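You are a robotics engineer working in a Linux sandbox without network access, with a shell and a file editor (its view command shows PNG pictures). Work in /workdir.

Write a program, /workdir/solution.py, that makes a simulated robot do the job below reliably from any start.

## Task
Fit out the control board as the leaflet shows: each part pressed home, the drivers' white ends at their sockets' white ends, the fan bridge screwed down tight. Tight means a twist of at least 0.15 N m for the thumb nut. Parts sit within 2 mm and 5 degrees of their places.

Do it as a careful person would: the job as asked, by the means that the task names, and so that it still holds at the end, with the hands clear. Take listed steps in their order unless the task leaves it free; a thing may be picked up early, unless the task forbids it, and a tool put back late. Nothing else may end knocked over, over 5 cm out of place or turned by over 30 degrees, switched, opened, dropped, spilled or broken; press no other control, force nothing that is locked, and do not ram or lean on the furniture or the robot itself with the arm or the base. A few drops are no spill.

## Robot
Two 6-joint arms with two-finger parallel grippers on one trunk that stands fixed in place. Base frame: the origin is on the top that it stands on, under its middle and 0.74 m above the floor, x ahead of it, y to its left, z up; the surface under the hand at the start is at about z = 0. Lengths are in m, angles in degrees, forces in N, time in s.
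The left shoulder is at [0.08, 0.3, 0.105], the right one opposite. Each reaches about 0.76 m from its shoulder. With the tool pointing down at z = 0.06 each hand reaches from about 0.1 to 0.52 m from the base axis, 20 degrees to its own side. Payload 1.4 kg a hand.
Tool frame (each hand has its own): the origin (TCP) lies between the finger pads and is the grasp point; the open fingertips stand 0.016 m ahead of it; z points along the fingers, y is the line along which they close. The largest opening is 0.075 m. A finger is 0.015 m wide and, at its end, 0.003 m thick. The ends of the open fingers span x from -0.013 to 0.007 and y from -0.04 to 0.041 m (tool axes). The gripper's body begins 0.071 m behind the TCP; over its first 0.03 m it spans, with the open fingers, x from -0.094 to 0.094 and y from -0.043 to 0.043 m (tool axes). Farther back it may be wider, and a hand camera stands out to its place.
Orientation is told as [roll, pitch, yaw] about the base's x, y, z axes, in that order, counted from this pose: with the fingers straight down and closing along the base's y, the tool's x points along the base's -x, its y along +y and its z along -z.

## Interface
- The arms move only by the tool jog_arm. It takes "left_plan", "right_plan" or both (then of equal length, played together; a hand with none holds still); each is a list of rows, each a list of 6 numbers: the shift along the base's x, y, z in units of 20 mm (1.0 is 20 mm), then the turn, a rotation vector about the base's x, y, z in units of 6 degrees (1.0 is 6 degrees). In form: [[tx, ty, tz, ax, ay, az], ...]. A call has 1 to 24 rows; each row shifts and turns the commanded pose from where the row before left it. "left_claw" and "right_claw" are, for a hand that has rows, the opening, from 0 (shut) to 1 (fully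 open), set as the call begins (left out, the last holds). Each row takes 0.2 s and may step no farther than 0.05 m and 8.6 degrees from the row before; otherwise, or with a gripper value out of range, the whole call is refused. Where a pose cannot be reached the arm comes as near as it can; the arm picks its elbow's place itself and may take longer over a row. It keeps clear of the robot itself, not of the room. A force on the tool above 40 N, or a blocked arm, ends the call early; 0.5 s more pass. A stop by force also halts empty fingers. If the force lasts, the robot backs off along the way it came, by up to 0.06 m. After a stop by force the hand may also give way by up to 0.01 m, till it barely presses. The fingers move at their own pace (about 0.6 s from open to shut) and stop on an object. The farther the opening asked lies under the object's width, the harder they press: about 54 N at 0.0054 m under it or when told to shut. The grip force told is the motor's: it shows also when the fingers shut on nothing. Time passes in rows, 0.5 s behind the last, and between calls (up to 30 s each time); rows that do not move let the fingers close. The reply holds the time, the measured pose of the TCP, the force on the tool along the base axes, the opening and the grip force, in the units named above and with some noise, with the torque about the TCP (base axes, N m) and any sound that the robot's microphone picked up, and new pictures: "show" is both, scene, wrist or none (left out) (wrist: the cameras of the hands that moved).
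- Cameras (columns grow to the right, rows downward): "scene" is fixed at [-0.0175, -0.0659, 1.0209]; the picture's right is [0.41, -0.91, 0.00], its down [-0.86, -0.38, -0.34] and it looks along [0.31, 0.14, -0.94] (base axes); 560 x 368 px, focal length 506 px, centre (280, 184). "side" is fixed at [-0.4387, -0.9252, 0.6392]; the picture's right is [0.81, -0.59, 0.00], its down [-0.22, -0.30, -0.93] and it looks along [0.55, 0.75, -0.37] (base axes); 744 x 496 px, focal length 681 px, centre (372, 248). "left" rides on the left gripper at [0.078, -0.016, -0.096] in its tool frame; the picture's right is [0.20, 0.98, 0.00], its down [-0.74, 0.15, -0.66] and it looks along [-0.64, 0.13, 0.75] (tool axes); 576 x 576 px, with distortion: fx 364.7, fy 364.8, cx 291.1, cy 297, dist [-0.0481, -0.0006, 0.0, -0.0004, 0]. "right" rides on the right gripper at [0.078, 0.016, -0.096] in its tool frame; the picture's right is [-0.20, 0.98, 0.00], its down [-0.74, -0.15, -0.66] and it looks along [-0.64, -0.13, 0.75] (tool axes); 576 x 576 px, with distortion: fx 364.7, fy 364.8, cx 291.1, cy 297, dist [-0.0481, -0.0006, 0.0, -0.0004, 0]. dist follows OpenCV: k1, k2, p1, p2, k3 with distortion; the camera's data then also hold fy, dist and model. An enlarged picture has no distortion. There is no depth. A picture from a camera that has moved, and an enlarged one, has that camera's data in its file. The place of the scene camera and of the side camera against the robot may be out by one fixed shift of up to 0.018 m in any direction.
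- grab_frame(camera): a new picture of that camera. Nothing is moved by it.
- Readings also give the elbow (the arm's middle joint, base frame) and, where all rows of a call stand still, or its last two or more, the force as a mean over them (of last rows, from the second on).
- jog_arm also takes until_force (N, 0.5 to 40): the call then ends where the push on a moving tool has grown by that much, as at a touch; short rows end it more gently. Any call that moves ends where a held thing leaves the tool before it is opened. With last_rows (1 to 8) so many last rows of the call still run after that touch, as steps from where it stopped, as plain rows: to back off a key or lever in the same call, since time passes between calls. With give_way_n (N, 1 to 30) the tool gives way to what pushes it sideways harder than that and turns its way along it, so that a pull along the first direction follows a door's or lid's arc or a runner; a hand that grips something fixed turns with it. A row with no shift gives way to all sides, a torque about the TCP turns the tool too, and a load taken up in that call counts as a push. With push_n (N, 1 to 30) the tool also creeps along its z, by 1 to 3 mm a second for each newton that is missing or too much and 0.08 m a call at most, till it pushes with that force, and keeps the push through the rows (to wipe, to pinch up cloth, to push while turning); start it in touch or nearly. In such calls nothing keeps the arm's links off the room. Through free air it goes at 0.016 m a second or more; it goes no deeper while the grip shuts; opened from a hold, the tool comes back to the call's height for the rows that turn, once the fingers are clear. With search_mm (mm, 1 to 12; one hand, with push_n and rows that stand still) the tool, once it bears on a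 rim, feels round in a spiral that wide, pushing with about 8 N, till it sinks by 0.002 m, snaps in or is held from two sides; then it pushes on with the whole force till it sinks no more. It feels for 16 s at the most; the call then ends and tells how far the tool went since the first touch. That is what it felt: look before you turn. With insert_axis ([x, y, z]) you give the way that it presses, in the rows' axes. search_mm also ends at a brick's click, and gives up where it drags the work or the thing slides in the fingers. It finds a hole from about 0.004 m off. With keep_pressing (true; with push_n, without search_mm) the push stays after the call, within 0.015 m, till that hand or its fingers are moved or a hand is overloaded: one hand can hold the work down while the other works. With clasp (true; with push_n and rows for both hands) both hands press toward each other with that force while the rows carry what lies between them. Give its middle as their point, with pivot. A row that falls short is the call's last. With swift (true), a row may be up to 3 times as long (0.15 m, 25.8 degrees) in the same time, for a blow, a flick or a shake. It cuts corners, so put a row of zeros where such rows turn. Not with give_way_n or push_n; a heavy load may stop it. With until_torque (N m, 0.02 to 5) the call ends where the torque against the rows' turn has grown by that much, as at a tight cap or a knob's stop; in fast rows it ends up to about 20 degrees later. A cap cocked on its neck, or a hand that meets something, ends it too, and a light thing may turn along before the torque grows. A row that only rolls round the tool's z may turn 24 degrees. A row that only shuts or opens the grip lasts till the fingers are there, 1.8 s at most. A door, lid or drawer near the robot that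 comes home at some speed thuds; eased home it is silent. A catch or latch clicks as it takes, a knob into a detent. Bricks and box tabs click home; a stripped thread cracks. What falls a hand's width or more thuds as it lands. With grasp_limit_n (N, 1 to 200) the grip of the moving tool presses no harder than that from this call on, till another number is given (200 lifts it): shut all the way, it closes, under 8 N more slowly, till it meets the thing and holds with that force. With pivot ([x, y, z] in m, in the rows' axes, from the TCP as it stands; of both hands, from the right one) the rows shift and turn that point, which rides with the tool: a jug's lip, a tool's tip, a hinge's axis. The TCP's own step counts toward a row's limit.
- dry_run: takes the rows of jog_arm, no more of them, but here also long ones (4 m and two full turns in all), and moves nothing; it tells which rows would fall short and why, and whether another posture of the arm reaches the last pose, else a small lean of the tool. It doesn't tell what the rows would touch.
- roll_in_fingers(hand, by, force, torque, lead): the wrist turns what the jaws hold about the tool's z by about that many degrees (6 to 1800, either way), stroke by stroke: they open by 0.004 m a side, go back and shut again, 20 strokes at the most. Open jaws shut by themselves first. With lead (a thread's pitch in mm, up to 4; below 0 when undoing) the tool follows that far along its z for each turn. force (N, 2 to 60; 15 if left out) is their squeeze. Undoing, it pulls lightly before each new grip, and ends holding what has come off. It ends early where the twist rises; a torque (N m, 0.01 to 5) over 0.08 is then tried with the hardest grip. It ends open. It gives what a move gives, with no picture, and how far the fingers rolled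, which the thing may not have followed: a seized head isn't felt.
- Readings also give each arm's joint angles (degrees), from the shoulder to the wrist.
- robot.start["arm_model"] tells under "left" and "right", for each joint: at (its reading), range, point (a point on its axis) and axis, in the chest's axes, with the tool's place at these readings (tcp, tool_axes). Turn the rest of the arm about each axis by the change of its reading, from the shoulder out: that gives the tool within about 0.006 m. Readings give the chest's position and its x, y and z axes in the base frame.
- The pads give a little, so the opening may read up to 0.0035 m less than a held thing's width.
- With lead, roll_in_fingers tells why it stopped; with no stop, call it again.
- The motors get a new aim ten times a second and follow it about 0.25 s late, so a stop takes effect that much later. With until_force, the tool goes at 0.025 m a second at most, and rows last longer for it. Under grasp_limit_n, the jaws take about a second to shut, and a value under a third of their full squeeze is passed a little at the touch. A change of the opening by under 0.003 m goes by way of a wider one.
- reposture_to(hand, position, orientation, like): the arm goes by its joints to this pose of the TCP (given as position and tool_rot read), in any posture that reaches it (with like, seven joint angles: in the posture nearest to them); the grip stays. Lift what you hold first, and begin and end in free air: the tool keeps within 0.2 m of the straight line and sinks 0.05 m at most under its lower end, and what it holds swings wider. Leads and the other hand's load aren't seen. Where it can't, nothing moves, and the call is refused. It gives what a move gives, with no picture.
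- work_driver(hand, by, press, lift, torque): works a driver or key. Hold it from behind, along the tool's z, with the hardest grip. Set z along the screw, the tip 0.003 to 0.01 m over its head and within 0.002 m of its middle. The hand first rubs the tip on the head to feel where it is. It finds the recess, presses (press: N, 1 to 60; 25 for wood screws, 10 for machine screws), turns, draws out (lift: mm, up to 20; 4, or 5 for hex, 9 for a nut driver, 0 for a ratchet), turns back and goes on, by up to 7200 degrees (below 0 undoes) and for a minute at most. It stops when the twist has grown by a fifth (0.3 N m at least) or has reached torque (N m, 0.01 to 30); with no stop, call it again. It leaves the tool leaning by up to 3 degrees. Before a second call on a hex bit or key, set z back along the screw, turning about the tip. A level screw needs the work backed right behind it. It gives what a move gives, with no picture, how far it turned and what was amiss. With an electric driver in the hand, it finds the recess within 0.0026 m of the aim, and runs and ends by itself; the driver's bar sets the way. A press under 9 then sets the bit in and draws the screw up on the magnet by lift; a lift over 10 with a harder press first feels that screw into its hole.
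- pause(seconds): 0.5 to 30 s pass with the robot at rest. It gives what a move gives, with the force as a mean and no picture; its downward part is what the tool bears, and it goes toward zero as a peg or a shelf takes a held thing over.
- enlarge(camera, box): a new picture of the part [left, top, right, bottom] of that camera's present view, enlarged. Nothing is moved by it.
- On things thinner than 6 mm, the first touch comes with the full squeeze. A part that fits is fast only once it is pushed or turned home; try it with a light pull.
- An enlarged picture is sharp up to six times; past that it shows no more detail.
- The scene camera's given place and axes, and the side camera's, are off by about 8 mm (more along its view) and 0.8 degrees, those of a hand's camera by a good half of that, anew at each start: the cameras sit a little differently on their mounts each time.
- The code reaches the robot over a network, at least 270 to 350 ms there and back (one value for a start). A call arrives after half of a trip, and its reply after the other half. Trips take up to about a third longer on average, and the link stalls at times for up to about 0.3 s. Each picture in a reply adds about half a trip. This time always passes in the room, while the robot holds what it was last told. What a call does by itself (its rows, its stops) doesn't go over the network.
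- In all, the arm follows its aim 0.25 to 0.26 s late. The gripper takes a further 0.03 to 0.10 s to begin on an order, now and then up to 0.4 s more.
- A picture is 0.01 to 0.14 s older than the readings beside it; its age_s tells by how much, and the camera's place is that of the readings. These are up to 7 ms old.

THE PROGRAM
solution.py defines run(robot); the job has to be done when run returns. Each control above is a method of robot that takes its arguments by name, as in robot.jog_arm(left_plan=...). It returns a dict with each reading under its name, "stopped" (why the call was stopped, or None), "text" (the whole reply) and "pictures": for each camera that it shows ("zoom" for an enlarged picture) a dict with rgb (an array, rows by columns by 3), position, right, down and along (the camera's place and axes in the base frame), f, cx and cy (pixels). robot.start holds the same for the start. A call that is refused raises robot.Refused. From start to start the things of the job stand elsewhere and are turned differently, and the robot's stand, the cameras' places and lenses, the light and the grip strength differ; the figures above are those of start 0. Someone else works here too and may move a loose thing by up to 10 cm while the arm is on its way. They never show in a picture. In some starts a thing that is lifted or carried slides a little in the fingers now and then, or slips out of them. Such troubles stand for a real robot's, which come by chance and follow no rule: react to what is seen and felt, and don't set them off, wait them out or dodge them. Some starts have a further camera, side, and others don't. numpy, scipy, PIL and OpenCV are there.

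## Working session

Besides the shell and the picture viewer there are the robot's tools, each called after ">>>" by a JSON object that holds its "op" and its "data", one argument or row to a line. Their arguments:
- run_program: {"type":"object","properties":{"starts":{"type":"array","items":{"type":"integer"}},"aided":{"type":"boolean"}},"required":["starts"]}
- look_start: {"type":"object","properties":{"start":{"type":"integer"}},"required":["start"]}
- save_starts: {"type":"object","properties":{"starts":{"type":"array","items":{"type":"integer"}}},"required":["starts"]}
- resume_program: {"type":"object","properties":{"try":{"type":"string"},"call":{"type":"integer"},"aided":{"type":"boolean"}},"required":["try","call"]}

Start 0 reads:
clock: 0.0
left_position: [0.3974, 0.2957, 0.1203]
left_tool_rot: [-0.3, 0.3, 0.1]
left_contact_force: [0.0, -0.3, -0.3]
left_torque: [0.0, 0.0, 0.02]
left_finger_gap: 0.0751
left_grasp_force: 0.0
left_joint angles: [0.5, 24.8, 0.0, 75.4, 80.0, 89.7, 0.6]
left_elbow: [0.1912, 0.2989, 0.345]
right_position: [0.3989, -0.2955, 0.1243]
right_tool_rot: [0.4, 0.6, -0.1]
right_contact_force: [-0.8, 0.3, -0.1]
right_torque: [0.01, 0.0, 0.0]
right_finger_gap: 0.0751
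right_grasp_force: 0.0
right_joint angles: [0.5, 25.5, 0.0, 73.5, 81.5, 89.6, 0.5]
right_elbow: [0.1942, -0.299, 0.3429]
chest position: [-0.0001, -0.0, 0.1052]
chest axes: [[1.0, 0.0, 0.0], [0.0, 1.0, 0.0], [0.0, 0.0, 1.0]]
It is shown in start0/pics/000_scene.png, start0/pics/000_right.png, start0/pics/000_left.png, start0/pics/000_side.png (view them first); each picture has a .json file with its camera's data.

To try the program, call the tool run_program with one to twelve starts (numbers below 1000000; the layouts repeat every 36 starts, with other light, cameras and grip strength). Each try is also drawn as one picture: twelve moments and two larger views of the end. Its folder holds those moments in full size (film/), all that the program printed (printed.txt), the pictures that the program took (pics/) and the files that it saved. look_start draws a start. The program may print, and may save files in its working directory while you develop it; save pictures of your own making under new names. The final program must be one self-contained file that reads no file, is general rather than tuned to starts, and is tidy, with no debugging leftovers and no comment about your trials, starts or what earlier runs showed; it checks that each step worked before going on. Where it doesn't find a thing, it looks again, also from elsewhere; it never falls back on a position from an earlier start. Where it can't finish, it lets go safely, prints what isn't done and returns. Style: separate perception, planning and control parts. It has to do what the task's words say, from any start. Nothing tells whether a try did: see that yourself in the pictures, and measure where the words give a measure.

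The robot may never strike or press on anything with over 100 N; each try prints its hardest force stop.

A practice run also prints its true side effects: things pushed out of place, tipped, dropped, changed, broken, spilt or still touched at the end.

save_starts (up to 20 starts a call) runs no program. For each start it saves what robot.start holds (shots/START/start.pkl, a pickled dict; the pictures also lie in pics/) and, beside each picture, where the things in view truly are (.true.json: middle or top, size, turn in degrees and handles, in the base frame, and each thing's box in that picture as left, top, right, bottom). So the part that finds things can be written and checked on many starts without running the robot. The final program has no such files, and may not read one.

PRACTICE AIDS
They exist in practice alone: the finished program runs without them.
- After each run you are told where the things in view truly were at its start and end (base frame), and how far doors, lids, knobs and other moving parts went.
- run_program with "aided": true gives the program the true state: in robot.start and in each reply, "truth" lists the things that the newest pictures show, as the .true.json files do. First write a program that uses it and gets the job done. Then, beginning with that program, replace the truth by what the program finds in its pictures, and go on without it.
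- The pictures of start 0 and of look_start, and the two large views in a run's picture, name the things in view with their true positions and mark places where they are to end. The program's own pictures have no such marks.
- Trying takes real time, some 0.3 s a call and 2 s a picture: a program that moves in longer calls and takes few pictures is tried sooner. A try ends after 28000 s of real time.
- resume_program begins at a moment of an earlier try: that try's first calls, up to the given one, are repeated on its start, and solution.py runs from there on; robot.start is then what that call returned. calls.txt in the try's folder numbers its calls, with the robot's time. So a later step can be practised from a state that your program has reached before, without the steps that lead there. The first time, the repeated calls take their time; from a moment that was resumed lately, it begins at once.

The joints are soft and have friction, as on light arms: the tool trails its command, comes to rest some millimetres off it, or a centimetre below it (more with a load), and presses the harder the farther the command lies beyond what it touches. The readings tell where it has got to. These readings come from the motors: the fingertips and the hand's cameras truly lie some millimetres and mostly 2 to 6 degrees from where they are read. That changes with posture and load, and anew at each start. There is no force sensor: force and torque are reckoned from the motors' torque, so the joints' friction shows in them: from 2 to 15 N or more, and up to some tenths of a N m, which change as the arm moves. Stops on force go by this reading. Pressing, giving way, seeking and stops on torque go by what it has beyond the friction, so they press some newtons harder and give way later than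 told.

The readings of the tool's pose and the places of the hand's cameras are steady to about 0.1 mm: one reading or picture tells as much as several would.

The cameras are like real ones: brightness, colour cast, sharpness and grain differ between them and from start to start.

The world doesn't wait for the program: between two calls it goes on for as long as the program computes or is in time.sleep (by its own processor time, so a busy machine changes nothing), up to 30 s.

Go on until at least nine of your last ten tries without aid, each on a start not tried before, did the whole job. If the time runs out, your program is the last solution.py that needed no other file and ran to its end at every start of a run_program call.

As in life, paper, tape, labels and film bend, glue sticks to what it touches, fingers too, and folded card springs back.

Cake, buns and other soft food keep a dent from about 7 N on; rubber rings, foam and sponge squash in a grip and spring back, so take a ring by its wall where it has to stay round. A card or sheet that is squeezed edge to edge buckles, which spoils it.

```bash
cd /workdir; ls -laR . | head -50; nproc; free -g; python3 -c "import cv2, scipy, numpy; print(cv2.__version__, scipy.__version__, numpy.__version__)"; for f in start0/pics/*.json; do echo $f; cat $f; echo; done
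```

```text
.:
total 16
drwxr-xr-x  4 agent agent 4096 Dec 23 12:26 .
drwxr-xr-x 22 root  root  4096 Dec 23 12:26 ..
drwxr-xr-x  2 agent agent 4096 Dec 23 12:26 pics
drwxr-xr-x  3 agent agent 4096 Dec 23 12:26 start0

./pics:
total 8
drwxr-xr-x 2 agent agent 4096 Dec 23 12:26 .
drwxr-xr-x 4 agent agent 4096 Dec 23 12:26 ..

./start0:
total 12
drwxr-xr-x 3 agent agent 4096 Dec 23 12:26 .
drwxr-xr-x 4 agent agent 4096 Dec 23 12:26 ..
drwxr-xr-x 2 agent agent 4096 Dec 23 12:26 pics

./start0/pics:
total 1764
drwxr-xr-x 2 agent agent   4096 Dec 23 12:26 .
drwxr-xr-x 3 agent agent   4096 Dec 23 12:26 ..
-rw-r--r-- 1 agent agent    274 Jan  1  1970 000_left.json
-rw-r--r-- 1 agent agent 398444 Jan  1  1970 000_left.png
-rw-r--r-- 1 agent agent    277 Jan  1  1970 000_right.json
-rw-r--r-- 1 agent agent 453460 Jan  1  1970 000_right.png
-rw-r--r-- 1 agent agent    199 Jan  1  1970 000_scene.json
-rw-r--r-- 1 agent agent 377010 Jan  1  1970 000_scene.png
-rw-r--r-- 1 agent agent    200 Jan  1  1970 000_side.json
-rw-r--r-- 1 agent agent 544582 Jan  1  1970 000_side.png
2
               total        used        free      shared  buff/cache   available
Mem:               3           0           3           0           0           3
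Swap:              0           0           0
4.12.0 1.16.1 2.3.5
start0/pics/000_left.json
{"position": [0.3198, 0.2797, 0.217], "right": [-0.2048, 0.9788, -0.0038], "down": [0.741, 0.1576, 0.6527], "along": [0.6395, 0.1309, -0.7576], "f": 364.7, "cx": 291.1, "cy": 297.0, "fy": 364.8, "dist": [-0.0481, -0.0006, 0.0, -0.0004, 0], "model": "radial", "age_s": 0.032}
start0/pics/000_right.json
{"position": [0.3214, -0.2806, 0.2215], "right": [0.2036, 0.9791, 0.0051], "down": [0.7448, -0.1583, 0.6482], "along": [0.6354, -0.1282, -0.7614], "f": 364.7, "cx": 291.1, "cy": 297.0, "fy": 364.8, "dist": [-0.0481, -0.0006, 0.0, -0.0004, 0], "model": "radial", "age_s": 0.042}
start0/pics/000_scene.json
{"position": [-0.0175, -0.0659, 1.0209], "right": [0.4056, -0.914, 0.0], "down": [-0.8603, -0.3818, -0.3379], "along": [0.3088, 0.1371, -0.9412], "f": 505.5, "cx": 280.0, "cy": 184.0, "age_s": 0.035}
start0/pics/000_side.json
{"position": [-0.4387, -0.9252, 0.6392], "right": [0.8075, -0.5899, 0.0], "down": [-0.2203, -0.3015, -0.9277], "along": [0.5472, 0.7491, -0.3734], "f": 681.4, "cx": 372.0, "cy": 248.0, "age_s": 0.027}
```

View /workdir/start0/pics/000_scene.png

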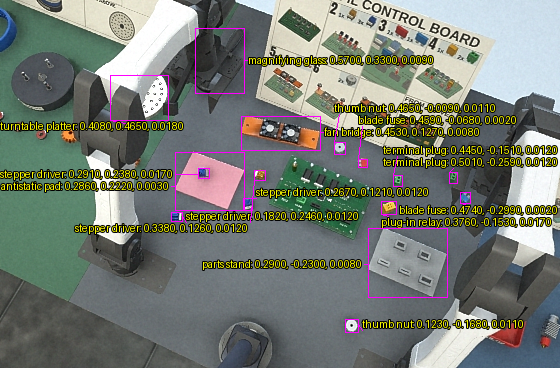

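View /workdir/start0/pics/000_right.png

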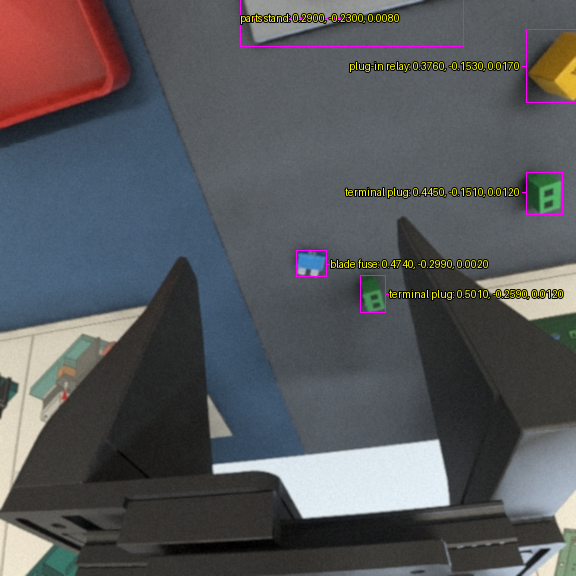

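View /workdir/start0/pics/000_left.png

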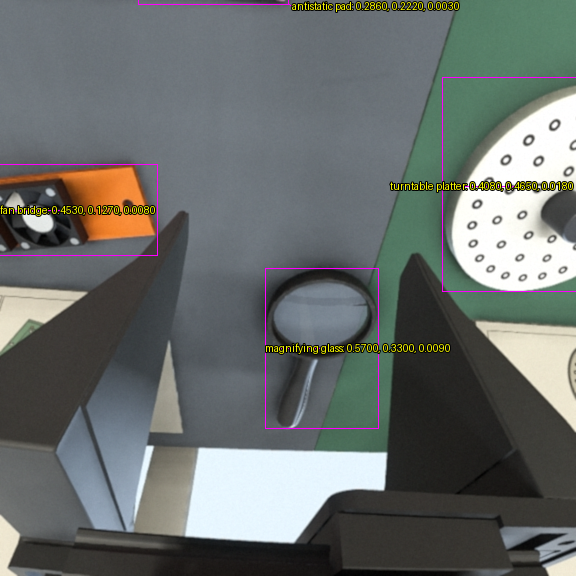

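View /workdir/start0/pics/000_side.png

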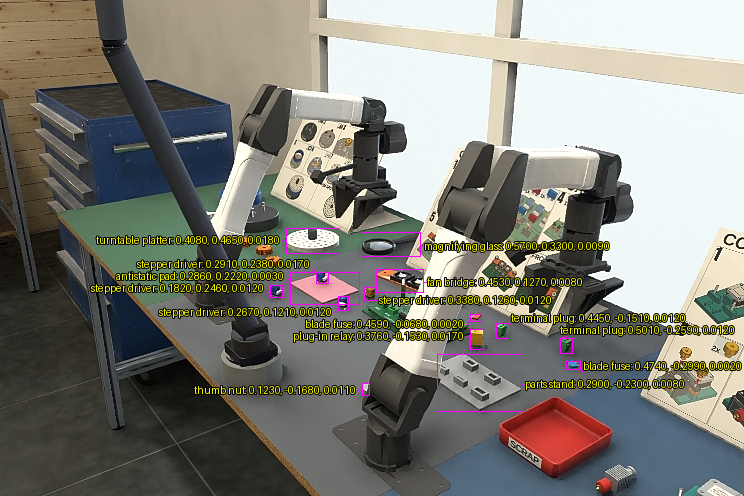

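>>> {"op": "save_starts", "data": {
  "starts": [0,1,2,3,4,5,6,7,8,9,10,11,12,13,14,15,16,17,18,19]
}}

```text
shots/0: start.pkl, pics/000_scene.true.json, pics/000_right.true.json, pics/000_left.true.json, pics/000_side.true.json
shots/1: start.pkl, pics/000_scene.true.json, pics/000_right.true.json, pics/000_left.true.json, pics/000_side.true.json
shots/2: start.pkl, pics/000_scene.true.json, pics/000_right.true.json, pics/000_left.true.json, pics/000_side.true.json
shots/3: start.pkl, pics/000_scene.true.json, pics/000_right.true.json, pics/000_left.true.json, pics/000_side.true.json
shots/4: start.pkl, pics/000_scene.true.json, pics/000_right.true.json, pics/000_left.true.json, pics/000_side.true.json
shots/5: start.pkl, pics/000_scene.true.json, pics/000_right.true.json, pics/000_left.true.json, pics/000_side.true.json
shots/6: start.pkl, pics/000_scene.true.json, pics/000_right.true.json, pics/000_left.true.json, pics/000_side.true.json
shots/7: start.pkl, pics/000_scene.true.json, pics/000_right.true.json, pics/000_left.true.json, pics/000_side.true.json
shots/8: start.pkl, pics/000_scene.true.json, pics/000_right.true.json, pics/000_left.true.json, pics/000_side.true.json
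shots/9: start.pkl, pics/000_scene.true.json, pics/000_right.true.json, pics/000_left.true.json, pics/000_side.true.json
shots/10: start.pkl, pics/000_scene.true.json, pics/000_right.true.json, pics/000_left.true.json, pics/000_side.true.json
shots/11: start.pkl, pics/000_scene.true.json, pics/000_right.true.json, pics/000_left.true.json, pics/000_side.true.json
shots/12: start.pkl, pics/000_scene.true.json, pics/000_right.true.json, pics/000_left.true.json, pics/000_side.true.json
shots/13: start.pkl, pics/000_scene.true.json, pics/000_right.true.json, pics/000_left.true.json, pics/000_side.true.json
shots/14: start.pkl, pics/000_scene.true.json, pics/000_right.true.json, pics/000_left.true.json, pics/000_side.true.json
shots/15: start.pkl, pics/000_scene.true.json, pics/000_right.true.json, pics/000_left.true.json, pics/000_side.true.json
shots/16: start.pkl, pics/000_scene.true.json, pics/000_right.true.json, pics/000_left.true.json, pics/000_side.true.json
shots/17: start.pkl, pics/000_scene.true.json, pics/000_right.true.json, pics/000_left.true.json, pics/000_side.true.json
shots/18: start.pkl, pics/000_scene.true.json, pics/000_right.true.json, pics/000_left.true.json, pics/000_side.true.json
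shots/19: start.pkl, pics/000_scene.true.json, pics/000_right.true.json, pics/000_left.true.json, pics/000_side.true.json
```

>>> {"op": "save_starts", "data": {
  "starts": [20,21,22,23,24,25,26,27,28,29,30,31,32,33,34,35]
}}

```text
shots/20: start.pkl, pics/000_scene.true.json, pics/000_right.true.json, pics/000_left.true.json, pics/000_side.true.json
shots/21: start.pkl, pics/000_scene.true.json, pics/000_right.true.json, pics/000_left.true.json, pics/000_side.true.json
shots/22: start.pkl, pics/000_scene.true.json, pics/000_right.true.json, pics/000_left.true.json, pics/000_side.true.json
shots/23: start.pkl, pics/000_scene.true.json, pics/000_right.true.json, pics/000_left.true.json, pics/000_side.true.json
shots/24: start.pkl, pics/000_scene.true.json, pics/000_right.true.json, pics/000_left.true.json, pics/000_side.true.json
shots/25: start.pkl, pics/000_scene.true.json, pics/000_right.true.json, pics/000_left.true.json, pics/000_side.true.json
shots/26: start.pkl, pics/000_scene.true.json, pics/000_right.true.json, pics/000_left.true.json, pics/000_side.true.json
shots/27: start.pkl, pics/000_scene.true.json, pics/000_right.true.json, pics/000_left.true.json, pics/000_side.true.json
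shots/28: start.pkl, pics/000_scene.true.json, pics/000_right.true.json, pics/000_left.true.json, pics/000_side.true.json
shots/29: start.pkl, pics/000_scene.true.json, pics/000_right.true.json, pics/000_left.true.json, pics/000_side.true.json
shots/30: start.pkl, pics/000_scene.true.json, pics/000_right.true.json, pics/000_left.true.json, pics/000_side.true.json
shots/31: start.pkl, pics/000_scene.true.json, pics/000_right.true.json, pics/000_left.true.json, pics/000_side.true.json
shots/32: start.pkl, pics/000_scene.true.json, pics/000_right.true.json, pics/000_left.true.json, pics/000_side.true.json
shots/33: start.pkl, pics/000_scene.true.json, pics/000_right.true.json, pics/000_left.true.json, pics/000_side.true.json
shots/34: start.pkl, pics/000_scene.true.json, pics/000_right.true.json, pics/000_left.true.json, pics/000_side.true.json
shots/35: start.pkl, pics/000_scene.true.json, pics/000_right.true.json, pics/000_left.true.json, pics/000_side.true.json
```

```bash
cd /workdir; ls -R shots/0; cat shots/0/pics/000_scene.true.json; python3 -c "
import pickle
d=pickle.load(open('shots/0/start.pkl','rb'))
for k,v in d.items():
    if k=='pictures':
        for c,p in v.items(): print(c,{a:(b if a!='rgb' else b.shape) for a,b in p.items()})
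    else: print(k,':',v)
"
```

```text
shots/0:
pics
start.pkl

shots/0/pics:
000_left.json
000_left.png
000_left.true.json
000_right.json
000_right.png
000_right.true.json
000_scene.json
000_scene.png
000_scene.true.json
000_side.json
000_side.png
000_side.true.json
{"time_s": 0.0, "things": [{"name": "fan bridge", "centre": [0.453, 0.127, 0.008], "size": [0.172, 0.044, 0.015], "yaw": 101.0, "tilt": 0, "foot_top_z": [0.0, 0.015], "box": [241, 116, 320, 150]}, {"name": "stepper driver", "centre": [0.291, 0.238, 0.017], "size": [0.015, 0.02, 0.023], "yaw": 28.0, "tilt": 0, "foot_top_z": [0.005, 0.028], "box": [198, 168, 209, 178]}, {"name": "stepper driver", "centre": [0.267, 0.121, 0.012], "size": [0.015, 0.02, 0.023], "yaw": -52.0, "tilt": 0, "foot_top_z": [0.0, 0.023], "box": [243, 198, 252, 210]}, {"name": "stepper driver", "centre": [0.182, 0.246, 0.012], "size": [0.015, 0.02, 0.023], "yaw": 24.0, "tilt": 0, "foot_top_z": [0.0, 0.023], "box": [171, 212, 182, 221]}, {"name": "stepper driver", "centre": [0.338, 0.126, 0.012], "size": [0.015, 0.02, 0.023], "yaw": -175.0, "tilt": 0, "foot_top_z": [0.0, 0.023], "box": [254, 170, 265, 180]}, {"name": "terminal plug", "centre": [0.501, -0.259, 0.012], "size": [0.017, 0.012, 0.023], "yaw": 7.0, "tilt": 0, "foot_top_z": [0.0, 0.023], "box": [449, 172, 457, 183]}, {"name": "terminal plug", "centre": [0.445, -0.151, 0.012], "size": [0.017, 0.012, 0.023], "yaw": -171.0, "tilt": 0, "foot_top_z": [0.0, 0.023], "box": [393, 175, 402, 186]}, {"name": "blade fuse", "centre": [0.474, -0.299, 0.002], "size": [0.019, 0.005, 0.019], "yaw": -112.0, "tilt": 87, "foot_top_z": [-0.001, 0.005], "box": [460, 192, 470, 203]}, {"name": "blade fuse", "centre": [0.459, -0.068, 0.002], "size": [0.019, 0.005, 0.019], "yaw": 24.0, "tilt": 87, "foot_top_z":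 [-0.001, 0.005], "box": [358, 159, 367, 167]}, {"name": "plug-in relay", "centre": [0.376, -0.153, 0.017], "size": [0.023, 0.015, 0.034], "yaw": -44.0, "tilt": 0, "foot_top_z": [0.0, 0.034], "box": [381, 201, 396, 214]}, {"name": "thumb nut", "centre": [0.123, -0.168, 0.011], "size": [0.023, 0.023, 0.022], "yaw": 16.0, "tilt": 0, "foot_top_z": [0.0, 0.022], "box": [345, 319, 358, 332]}, {"name": "thumb nut", "centre": [0.465, -0.009, 0.011], "size": [0.023, 0.023, 0.022], "yaw": 38.0, "tilt": 0, "foot_top_z": [0.0, 0.022], "box": [334, 142, 345, 154]}, {"name": "parts stand", "centre": [0.29, -0.23, 0.008], "size": [0.14, 0.096, 0.016], "yaw": -90.0, "tilt": 0, "foot_top_z": [0.0, 0.016], "box": [368, 228, 447, 297]}, {"name": "antistatic pad", "centre": [0.286, 0.222, 0.003], "size": [0.124, 0.096, 0.005], "yaw": -87.0, "tilt": 0, "foot_top_z": [0.0, 0.005], "box": [175, 152, 244, 210]}, {"name": "magnifying glass", "centre": [0.57, 0.33, 0.009], "size": [0.19, 0.083, 0.018], "yaw": 176.0, "tilt": 0, "foot_top_z": [0.0, 0.018], "handles": [[0.618, 0.327, 0.009]], "box": [195, 28, 244, 93]}, {"name": "turntable platter", "centre": [0.408, 0.465, 0.018], "size": [0.134, 0.134, 0.036], "yaw": 20.0, "tilt": 0, "foot_top_z": [0.0, 0.036], "box": [110, 75, 168, 120]}]}stopped : None
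text : clock: 0.0
left_position: [0.3974, 0.2957, 0.1203]
left_tool_rot: [-0.3, 0.3, 0.1]
left_contact_force: [0.0, -0.3, -0.3]
left_torque: [0.0, 0.0, 0.02]
left_finger_gap: 0.0751
left_grasp_force: 0.0
left_joint angles: [0.5, 24.8, 0.0, 75.4, 80.0, 89.7, 0.6]
left_elbow: [0.1912, 0.2989, 0.345]
right_position: [0.3989, -0.2955, 0.1243]
right_tool_rot: [0.4, 0.6, -0.1]
right_contact_force: [-0.8, 0.3, -0.1]
right_torque: [0.01, 0.0, 0.0]
right_finger_gap: 0.0751
right_grasp_force: 0.0
right_joint angles: [0.5, 25.5, 0.0, 73.5, 81.5, 89.6, 0.5]
right_elbow: [0.1942, -0.299, 0.3429]
chest position: [-0.0001, -0.0, 0.1052]
chest axes: [[1.0, 0.0, 0.0], [0.0, 1.0, 0.0], [0.0, 0.0, 1.0]]
clock : 0.0
left_position : [0.3974, 0.2957, 0.1203]
left_tool_rot : [-0.3, 0.3, 0.1]
left_contact_force : [0.0, -0.3, -0.3]
left_torque : [0.0, 0.0, 0.02]
left_finger_gap : 0.0751
left_grasp_force : 0.0
left_joint angles : [0.5, 24.8, 0.0, 75.4, 80.0, 89.7, 0.6]
left_elbow : [0.1912, 0.2989, 0.345]
right_position : [0.3989, -0.2955, 0.1243]
right_tool_rot : [0.4, 0.6, -0.1]
right_contact_force : [-0.8, 0.3, -0.1]
right_torque : [0.01, 0.0, 0.0]
right_finger_gap : 0.0751
right_grasp_force : 0.0
right_joint angles : [0.5, 25.5, 0.0, 73.5, 81.5, 89.6, 0.5]
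right_elbow : [0.1942, -0.299, 0.3429]
chest position : [-0.0001, -0.0, 0.1052]
chest axes : [[1.0, 0.0, 0.0], [0.0, 1.0, 0.0], [0.0, 0.0, 1.0]]
scene {'position': array([-0.0175, -0.0659,  1.0209]), 'right': array([ 0.4056, -0.914 ,  0.    ]), 'down': array([-0.8603, -0.3818, -0.3379]), 'along': array([ 0.3088,  0.1371, -0.9412]), 'f': 505.5, 'cx': 280.0, 'cy': 184.0, 'age_s': 0.035, 'rgb': (368, 560, 3)}
right {'position': array([ 0.3214, -0.2806,  0.2215]), 'right': array([0.2036, 0.9791, 0.0051]), 'down': array([ 0.7448, -0.1583,  0.6482]), 'along': array([ 0.6354, -0.1282, -0.7614]), 'f': 364.7, 'cx': 291.1, 'cy': 297.0, 'fy': 364.8, 'dist': array([-0.0481, -0.0006,  0.    , -0.0004,  0.    ]), 'model': 'radial', 'age_s': 0.042, 'rgb': (576, 576, 3)}
left {'position': array([0.3198, 0.2797, 0.217 ]), 'right': array([-0.2048,  0.9788, -0.0038]), 'down': array([0.741 , 0.1576, 0.6527]), 'along': array([ 0.6395,  0.1309, -0.7576]), 'f': 364.7, 'cx': 291.1, 'cy': 297.0, 'fy': 364.8, 'dist': array([-0.0481, -0.0006,  0.    , -0.0004,  0.    ]), 'model': 'radial', 'age_s': 0.032, 'rgb': (576, 576, 3)}
side {'position': array([-0.4387, -0.9252,  0.6392]), 'right': array([ 0.8075, -0.5899,  0.    ]), 'down': array([-0.2203, -0.3015, -0.9277]), 'along': array([ 0.5472,  0.7491, -0.3734]), 'f': 681.4, 'cx': 372.0, 'cy': 248.0, 'age_s': 0.027, 'rgb': (496, 744, 3)}
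arm_model : {'left': {'at': [0.52, 24.77, 0.0, 75.45, 80.03, 89.72, 0.63], 'range': [[-148.0, 173.0], [-88.0, 118.0], [0.0, 0.0], [2.0, 175.0], [-88.0, 88.0], [2.0, 178.0], [-118.0, 118.0]], 'point': [[0.06, 0.3, -0.0409], [0.08, 0.2998, 0.0], [0.08, 0.2998, 0.0], [0.1906, 0.2988, 0.2397], [0.4424, 0.2965, 0.2553], [0.4816, 0.2961, 0.1811], [0.4419, 0.2963, 0.146]], 'axis': [[0.0, 0.0, -1.0], [0.0092, 1.0, 0.0], [0.0, 0.0, 0.0], [0.0092, 1.0, 0.0], [0.0092, 1.0, 0.0], [1.0, -0.0092, -0.0044], [0.0044, 0.0049, 1.0]], 'slides': [False, False, False, False, False, False, False], 'tcp': [0.3973, 0.2956, 0.0152], 'tool_axes': [[-1.0, -0.0018, 0.0044], [-0.0018, 1.0, -0.0049], [-0.0044, -0.0049, -1.0]]}, 'right': {'at': [0.48, 25.54, 0.0, 73.52, 81.52, 89.6, 0.54], 'range': [[-148.0, 173.0], [-88.0, 118.0], [0.0, 0.0], [2.0, 175.0], [-88.0, 88.0], [2.0, 178.0], [-118.0, 118.0]], 'point': [[0.06, -0.3, -0.0409], [0.08, -0.2998, 0.0], [0.08, -0.2998, 0.0], [0.1938, -0.2988, 0.2382], [0.4452, -0.2967, 0.259], [0.4839, -0.2964, 0.1846], [0.4441, -0.2965, 0.1497]], 'axis': [[0.0, 0.0, 1.0], [-0.0084, 1.0, 0.0], [0.0, 0.0, 0.0], [-0.0084, 1.0, 0.0], [-0.0084, 1.0, 0.0], [-0.9999, -0.0084, 0.01], [-0.01, 0.0069, -0.9999]], 'slides': [False, False, False, False, False, False, False], 'tcp': [0.3988, -0.2956, 0.0191], 'tool_axes': [[-1.0, 0.0009, 0.01], [0.001, 1.0, 0.0069], [-0.01, 0.0069, -0.9999]]}}
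```

```bash
cd /workdir; mkdir -p dev tmp; cat > dev/mont.py <<'E'
import pickle,cv2,numpy as np,sys
def load(s): return pickle.load(open(f'/workdir/shots/{s}/start.pkl','rb'))
if __name__=='__main__':
    for k in range(4):
        ims=[]
        for s in range(k*9,k*9+9):
            d=load(s); im=d['scene']['rgb'].copy() if 'scene' in d else d['pictures']['scene']['rgb'].copy()
            cv2.putText(im,str(s),(5,20),0,0.7,(255,255,0),2)
            ims.append(cv2.resize(im,(560,368)))
        m=np.vstack([np.hstack(ims[i*3:i*3+3]) for i in range(3)])
        cv2.imwrite(f'/workdir/tmp/m{k}.png',m[...,::-1])
    for s in range(36):
        d=load(s); print(s,[k for k in d if k in('scene','side','left','right','pictures')], d['scene']['position'],d['scene']['along'],d['scene']['f'],d['scene']['rgb'].shape, d['left_position'],d['right_position'])
E
python3 dev/mont.py
```

```text
Traceback (most recent call last):
  File "/workdir/dev/mont.py", line 13, in <module>
    d=load(s); print(s,[k for k in d if k in('scene','side','left','right','pictures')], d['scene']['position'],d['scene']['along'],d['scene']['f'],d['scene']['rgb'].shape, d['left_position'],d['right_position'])
                                                                                         ~^^^^^^^^^
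KeyError: 'scene'
```

```bash
cd /workdir; python3 - <<'E'
import sys; sys.path.insert(0,'dev')
from mont import *
for s in range(36):
    d=load(s); p=d['pictures']; print(s,list(p), p['scene']['position'],p['scene']['along'],p['scene']['f'],p['scene']['rgb'].shape, d['left_position'],d['right_position'], p['left']['f'],p['left']['dist'][0])
E
```

```text
0 ['scene', 'right', 'left', 'side'] [-0.0175 -0.0659  1.0209] [ 0.3088  0.1371 -0.9412] 505.5 (368, 560, 3) [0.3974, 0.2957, 0.1203] [0.3989, -0.2955, 0.1243] 364.7 -0.0481
1 ['scene', 'right', 'left', 'side'] [ 0.0209 -0.0172  0.9998] [ 0.2501  0.0304 -0.9677] 502.3 (368, 560, 3) [0.3963, 0.2955, 0.1256] [0.3939, -0.2955, 0.1286] 364.7 -0.0481
2 ['scene', 'right', 'left', 'side'] [-0.1618 -0.0213  0.9828] [ 0.3717  0.0189 -0.9281] 410.9 (368, 560, 3) [0.397, 0.2959, 0.127] [0.399, -0.2965, 0.1282] 364.7 -0.0481
3 ['scene', 'right', 'left', 'side'] [-0.0497 -0.0767  0.9599] [ 0.2972  0.1786 -0.938 ] 429.9 (368, 560, 3) [0.3982, 0.2955, 0.1168] [0.3973, -0.2953, 0.1244] 364.7 -0.0481
4 ['scene', 'right', 'left', 'side'] [ 0.0777 -0.0765  1.0634] [ 0.1933  0.1123 -0.9747] 461.2 (368, 560, 3) [0.3961, 0.2954, 0.1219] [0.3942, -0.2961, 0.1254] 364.7 -0.0481
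5 ['scene', 'right', 'left', 'side'] [0.3144 0.0809 1.0258] [-0.021  -0.0905 -0.9957] 396.8 (368, 560, 3) [0.3969, 0.2952, 0.1215] [0.3974, -0.2952, 0.1246] 364.7 -0.0481
6 ['scene', 'right', 'left', 'side'] [0.1163 0.0117 1.0206] [ 0.161  -0.0089 -0.9869] 428.7 (368, 560, 3) [0.3969, 0.2956, 0.1256] [0.3985, -0.2958, 0.1279] 364.7 -0.0481
7 ['scene', 'right', 'left', 'side'] [0.0029 0.0531 0.9988] [ 0.2648 -0.0246 -0.964 ] 439.3 (368, 560, 3) [0.3915, 0.2959, 0.1225] [0.3976, -0.2957, 0.1244] 364.7 -0.0481
8 ['scene', 'right', 'left', 'side'] [-0.0755 -0.012   0.9581] [ 0.3161  0.0725 -0.9459] 406.5 (368, 560, 3) [0.3968, 0.2955, 0.1195] [0.3981, -0.2962, 0.1236] 364.7 -0.0481
9 ['scene', 'right', 'left', 'side'] [-0.0333 -0.0303  0.9909] [ 0.2976  0.0804 -0.9513] 505.5 (368, 560, 3) [0.3971, 0.2953, 0.121] [0.3964, -0.2961, 0.1245] 364.7 -0.0481
10 ['scene', 'right', 'left', 'side'] [ 0.0888 -0.034   1.0237] [ 0.1713  0.0714 -0.9826] 432.5 (368, 560, 3) [0.3941, 0.2953, 0.1237] [0.3981, -0.2956, 0.1243] 364.7 -0.0481
11 ['scene', 'right', 'left', 'side'] [-0.116  -0.0741  0.9484] [ 0.3528  0.0582 -0.9339] 385.0 (368, 560, 3) [0.3965, 0.2959, 0.1219] [0.3959, -0.2962, 0.125] 364.7 -0.0481
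12 ['scene', 'right', 'left', 'side'] [-0.0148 -0.0665  0.9942] [ 0.2666  0.0788 -0.9606] 435.2 (368, 560, 3) [0.3964, 0.2953, 0.1215] [0.397, -0.2955, 0.1247] 364.7 -0.0481
13 ['scene', 'right', 'left', 'side'] [ 0.0934 -0.2195  1.0361] [ 0.1477  0.2717 -0.951 ] 399.2 (368, 560, 3) [0.3972, 0.2954, 0.1131] [0.3983, -0.296, 0.1266] 364.7 -0.0481
14 ['scene', 'right', 'left', 'side'] [-0.0748  0.0293  0.978 ] [ 0.3574 -0.0373 -0.9332] 473.4 (368, 560, 3) [0.397, 0.296, 0.121] [0.3969, -0.2953, 0.1245] 364.7 -0.0481
15 ['scene', 'right', 'left', 'side'] [-0.0099 -0.0155  0.9869] [ 0.2612  0.0215 -0.9651] 404.1 (368, 560, 3) [0.3971, 0.2956, 0.1172] [0.3964, -0.2954, 0.1249] 364.7 -0.0481
16 ['scene', 'right', 'left', 'side'] [0.0376 0.0243 0.9617] [ 0.3013 -0.0454 -0.9524] 505.5 (368, 560, 3) [0.3974, 0.2954, 0.1224] [0.3965, -0.2956, 0.124] 364.7 -0.0481
17 ['scene', 'right', 'left', 'side'] [0.1211 0.0983 1.0209] [ 0.1754 -0.1323 -0.9756] 451.8 (368, 560, 3) [0.399, 0.2951, 0.1287] [0.3945, -0.2953, 0.1253] 364.7 -0.0481
18 ['scene', 'right', 'left', 'side'] [0.0206 0.0234 0.9939] [ 0.2257 -0.0874 -0.9703] 405.7 (368, 560, 3) [0.3944, 0.2958, 0.1258] [0.3971, -0.2955, 0.1281] 364.7 -0.0481
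19 ['scene', 'right', 'left', 'side'] [ 0.0445 -0.0997  1.039 ] [ 0.1485  0.1379 -0.9792] 433.2 (368, 560, 3) [0.3971, 0.2955, 0.1087] [0.397, -0.2957, 0.1247] 364.7 -0.0481
20 ['scene', 'right', 'left', 'side'] [0.0471 0.1299 0.9696] [ 0.2589 -0.1421 -0.9554] 427.3 (368, 560, 3) [0.397, 0.296, 0.1208] [0.3971, -0.2957, 0.1245] 364.7 -0.0481
21 ['scene', 'right', 'left', 'side'] [-0.3178 -0.8308  0.8789] [ 0.4087  0.6793 -0.6095] 505.5 (368, 560, 3) [0.3973, 0.2954, 0.1092] [0.3965, -0.2954, 0.1244] 364.7 -0.0481
22 ['scene', 'right', 'left', 'side'] [-0.0111  0.0288  0.9682] [ 0.2819 -0.0136 -0.9594] 446.5 (368, 560, 3) [0.3961, 0.2952, 0.1208] [0.3969, -0.2957, 0.1243] 364.7 -0.0481
23 ['scene', 'right', 'left', 'side'] [0.0091 0.0059 1.0293] [ 2.232e-01  4.000e-04 -9.748e-01] 422.4 (368, 560, 3) [0.3968, 0.2956, 0.1211] [0.3968, -0.2957, 0.1244] 364.7 -0.0481
24 ['scene', 'right', 'left', 'side'] [ 0.2062 -0.0883  1.0158] [ 0.0066  0.1087 -0.9941] 445.4 (368, 560, 3) [0.3968, 0.2959, 0.121] [0.3983, -0.2956, 0.1244] 364.7 -0.0481
25 ['scene', 'right', 'left', 'side'] [-0.0575 -0.0948  1.3491] [ 0.2823  0.0734 -0.9565] 505.5 (368, 560, 3) [0.3977, 0.2952, 0.1115] [0.3974, -0.2959, 0.1272] 364.7 -0.0481
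26 ['scene', 'right', 'left', 'side'] [0.0545 0.1923 1.0311] [ 0.2356 -0.1627 -0.9581] 483.8 (368, 560, 3) [0.3962, 0.2955, 0.1211] [0.3967, -0.2956, 0.1241] 364.7 -0.0481
27 ['scene', 'right', 'left', 'side'] [-0.0622  0.0808  0.941 ] [ 0.3557 -0.0823 -0.931 ] 434.1 (368, 560, 3) [0.3974, 0.2956, 0.116] [0.3959, -0.2954, 0.1241] 364.7 -0.0481
28 ['scene', 'right', 'left', 'side'] [-0.3855  0.722   0.9207] [ 0.4761 -0.5986 -0.6442] 505.5 (368, 560, 3) [0.3972, 0.2951, 0.1213] [0.3973, -0.2958, 0.1244] 364.7 -0.0481
29 ['scene', 'right', 'left', 'side'] [-0.1125  0.0665  0.9756] [ 0.3618 -0.0579 -0.9305] 413.3 (368, 560, 3) [0.3933, 0.2952, 0.1206] [0.3974, -0.2958, 0.1238] 364.7 -0.0481
30 ['scene', 'right', 'left', 'side'] [0.0275 0.0336 0.9899] [ 0.2974 -0.0219 -0.9545] 505.5 (368, 560, 3) [0.396, 0.2959, 0.1207] [0.3968, -0.2955, 0.1239] 364.7 -0.0481
31 ['scene', 'right', 'left', 'side'] [0.0761 0.0403 1.038 ] [ 0.2101 -0.0478 -0.9765] 474.0 (368, 560, 3) [0.3968, 0.2957, 0.121] [0.398, -0.2954, 0.124] 364.7 -0.0481
32 ['scene', 'right', 'left', 'side'] [0.0093 0.1195 0.9679] [ 0.2018 -0.1766 -0.9634] 386.7 (368, 560, 3) [0.3964, 0.2956, 0.1215] [0.3973, -0.2955, 0.1249] 364.7 -0.0481
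33 ['scene', 'right', 'left', 'side'] [-0.0927 -0.2039  1.0174] [ 0.3649  0.2747 -0.8896] 500.0 (368, 560, 3) [0.3974, 0.2956, 0.1141] [0.3977, -0.2954, 0.1243] 364.7 -0.0481
34 ['scene', 'right', 'left', 'side'] [ 0.1487 -0.1182  0.9502] [ 0.2083  0.2347 -0.9495] 505.5 (368, 560, 3) [0.3966, 0.2959, 0.1215] [0.395, -0.2954, 0.1253] 364.7 -0.0481
35 ['scene', 'right', 'left', 'side'] [-0.0804  0.0788  1.0139] [ 0.3132 -0.0375 -0.949 ] 448.2 (368, 560, 3) [0.3961, 0.2957, 0.121] [0.3966, -0.2954, 0.1239] 364.7 -0.0481
```

View /workdir/tmp/m0.png

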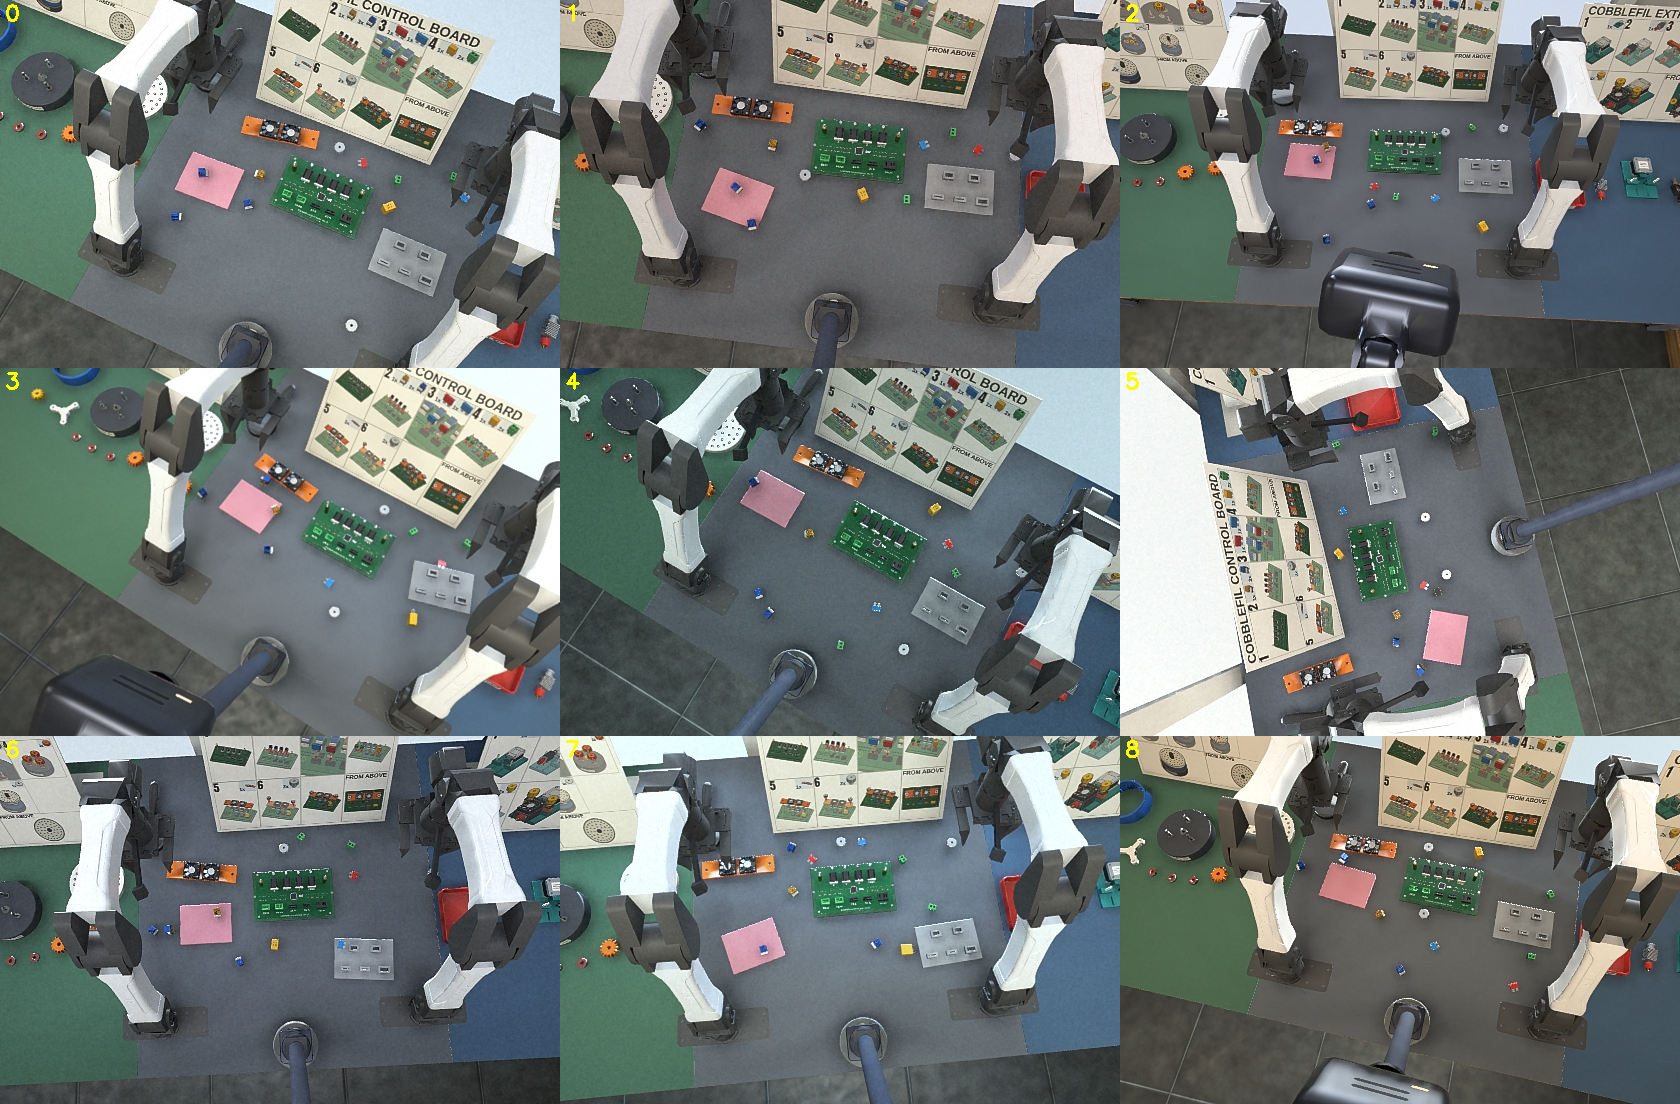

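```bash
cd /workdir; cat > solution.py <<'E'
import numpy as np, cv2
def run(robot):
    print(robot.start.get('truth'))
    print([k for k in dir(robot) if not k.startswith('_')])
    for i,(cam,box) in enumerate([('scene',[255,0,500,165]),('scene',[260,0,380,80]),('scene',[350,10,470,100]),('scene',[250,50,370,130]),('scene',[340,80,460,165]),('scene',[265,150,380,240]),('scene',[360,220,460,300]),('scene',[240,110,330,160]),('side',[300,240,450,350]),('side',[420,130,600,340])]):
        r=robot.enlarge(camera=cam,box=box)
        p=r['pictures']['zoom']
        print({k:(v if k!='rgb' else v.shape) for k,v in p.items()}, r['text'])
        cv2.imwrite(f'z{i}.png',p['rgb'][...,::-1])
E
```

```text
(no output)
```

>>> {"op": "run_program", "data": {
  "starts": [0],
  "aided": true
}}

```text
start 0: the program ran to its end; ended at 5 s after 10 calls; force stops 0; side effects: none; picture: runs/003_start0/film.png
truly, at the start (base frame, m): fan bridge middle [0.453, 0.127, 0.008], turned 101.0 degrees; stepper driver middle [0.291, 0.238, 0.017], turned 28.0 degrees; stepper driver middle [0.267, 0.121, 0.012], turned -52.0 degrees; stepper driver middle [0.182, 0.246, 0.012], turned 24.0 degrees; stepper driver middle [0.338, 0.126, 0.012], turned -175.0 degrees; terminal plug middle [0.501, -0.259, 0.012], turned 7.0 degrees; terminal plug middle [0.445, -0.151, 0.012], turned -171.0 degrees; blade fuse middle [0.474, -0.299, 0.002], turned -112.0 degrees; blade fuse middle [0.459, -0.068, 0.002], turned 24.0 degrees; plug-in relay middle [0.376, -0.153, 0.017], turned -44.0 degrees; thumb nut middle [0.123, -0.168, 0.011], turned 16.0 degrees; thumb nut middle [0.465, -0.009, 0.011], turned 38.0 degrees; parts stand middle [0.29, -0.23, 0.008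], turned -90.0 degrees; antistatic pad middle [0.286, 0.222, 0.003], turned -87.0 degrees; magnifying glass middle [0.57, 0.33, 0.009], turned 176.0 degrees; turntable platter middle [0.408, 0.465, 0.018], turned 20.0 degrees
truly, at the end (base frame, m): fan bridge middle [0.453, 0.127, 0.008], turned 101.0 degrees; stepper driver middle [0.291, 0.238, 0.017], turned 28.0 degrees; stepper driver middle [0.267, 0.121, 0.012], turned -52.0 degrees; stepper driver middle [0.182, 0.246, 0.012], turned 24.0 degrees; stepper driver middle [0.338, 0.126, 0.012], turned -175.0 degrees; terminal plug middle [0.501, -0.259, 0.012], turned 7.0 degrees; terminal plug middle [0.445, -0.151, 0.012], turned -171.0 degrees; blade fuse middle [0.474, -0.299, 0.002], turned -112.0 degrees; blade fuse middle [0.459, -0.068, 0.002], turned 24.0 degrees; plug-in relay middle [0.376, -0.153, 0.017], turned -44.0 degrees; thumb nut middle [0.123, -0.168, 0.011], turned 16.0 degrees; thumb nut middle [0.465, -0.009, 0.011], turned 38.0 degrees; parts stand middle [0.29, -0.23, 0.008], turned -90.0 degrees; antistatic pad middle [0.286, 0.222, 0.003], turned -87.0 degrees; magnifying glass middle [0.57, 0.33, 0.009], turned 176.0 degrees; turntable platter middle [0.408, 0.465, 0.018], turned 20.0 degrees
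3)} 4.60 times; it has an f, cx and cy of its own
{'position': array([-0.0175, -0.0659,  1.0209]), 'right': array([ 0.4056, -0.914 ,  0.    ]), 'down': array([-0.8603, -0.3818, -0.3379]), 'along': array([ 0.3088,  0.1371, -0.9412]), 'f': 2067.1, 'cx': -251.6, 'cy': 711.5, 'age_s': 0.022, 'rgb': (368, 560, 3)} 4.09 times; it has an f, cx and cy of its own
{'position': array([-0.0175, -0.0659,  1.0209]), 'right': array([ 0.4056, -0.914 ,  0.    ]), 'down': array([-0.8603, -0.3818, -0.3379]), 'along': array([ 0.3088,  0.1371, -0.9412]), 'f': 2325.5, 'cx': 142.0, 'cy': 616.4, 'age_s': 0.046, 'rgb': (368, 560, 3)} 4.60 times; it has an f, cx and cy of its own
{'position': array([-0.0175, -0.0659,  1.0209]), 'right': array([ 0.4056, -0.914 ,  0.    ]), 'down': array([-0.8603, -0.3818, -0.3379]), 'along': array([ 0.3088,  0.1371, -0.9412]), 'f': 2188.7, 'cx': -239.5, 'cy': 450.3, 'age_s': 0.037, 'rgb': (368, 560, 3)} 4.33 times; it has an f, cx and cy of its own
{'position': array([-0.0175, -0.0659,  1.0209]), 'right': array([ 0.4056, -0.914 ,  0.    ]), 'down': array([-0.8603, -0.3818, -0.3379]), 'along': array([ 0.3088,  0.1371, -0.9412]), 'f': 2067.1, 'cx': 106.2, 'cy': 139.0, 'age_s': 0.016, 'rgb': (368, 560, 3)} 4.09 times; it has an f, cx and cy of its own
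{'position': array([-0.0175, -0.0659,  1.0209]), 'right': array([ 0.4056, -0.914 ,  0.    ]), 'down': array([-0.8603, -0.3818, -0.3379]), 'along': array([ 0.3088,  0.1371, -0.9412]), 'f': 2325.5, 'cx': -318.0, 'cy': -165.6, 'age_s': 0.024, 'rgb': (368, 560, 3)} 4.60 times; it has an f, cx and cy of its own
{'position': array([-0.0175, -0.0659,  1.0209]), 'right': array([ 0.4056, -0.914 ,  0.    ]), 'down': array([-0.8603, -0.3818, -0.3379]), 'along': array([ 0.3088,  0.1371, -0.9412]), 'f': 3145.6, 'cx': 248.9, 'cy': 488.9, 'age_s': 0.025, 'rgb': (368, 560, 3)} 6.22 times; it has an f, cx and cy of its own
{'position': array([-0.4387, -0.9252,  0.6392]), 'right': array([ 0.8075, -0.5899,  0.    ]), 'down': array([-0.2203, -0.3015, -0.9277]), 'along': array([ 0.5472,  0.7491, -0.3734]), 'f': 3072.4, 'cx': 358.5, 'cy': 36.1, 'age_s': 0.041, 'rgb': (496, 744, 3)} 4.51 times; it has an f, cx and cy of its own
{'position': array([-0.4387, -0.9252,  0.6392]), 'right': array([ 0.8075, -0.5899,  0.    ]), 'down': array([-0.2203, -0.3015, -0.9277]), 'along': array([ 0.5472,  0.7491, -0.3734]), 'f': 1609.3, 'cx': 46.1, 'cy': 278.7, 'age_s': 0.019, 'rgb': (496, 744, 3)} 2.36 times; it has an f, cx and cy of its own
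```

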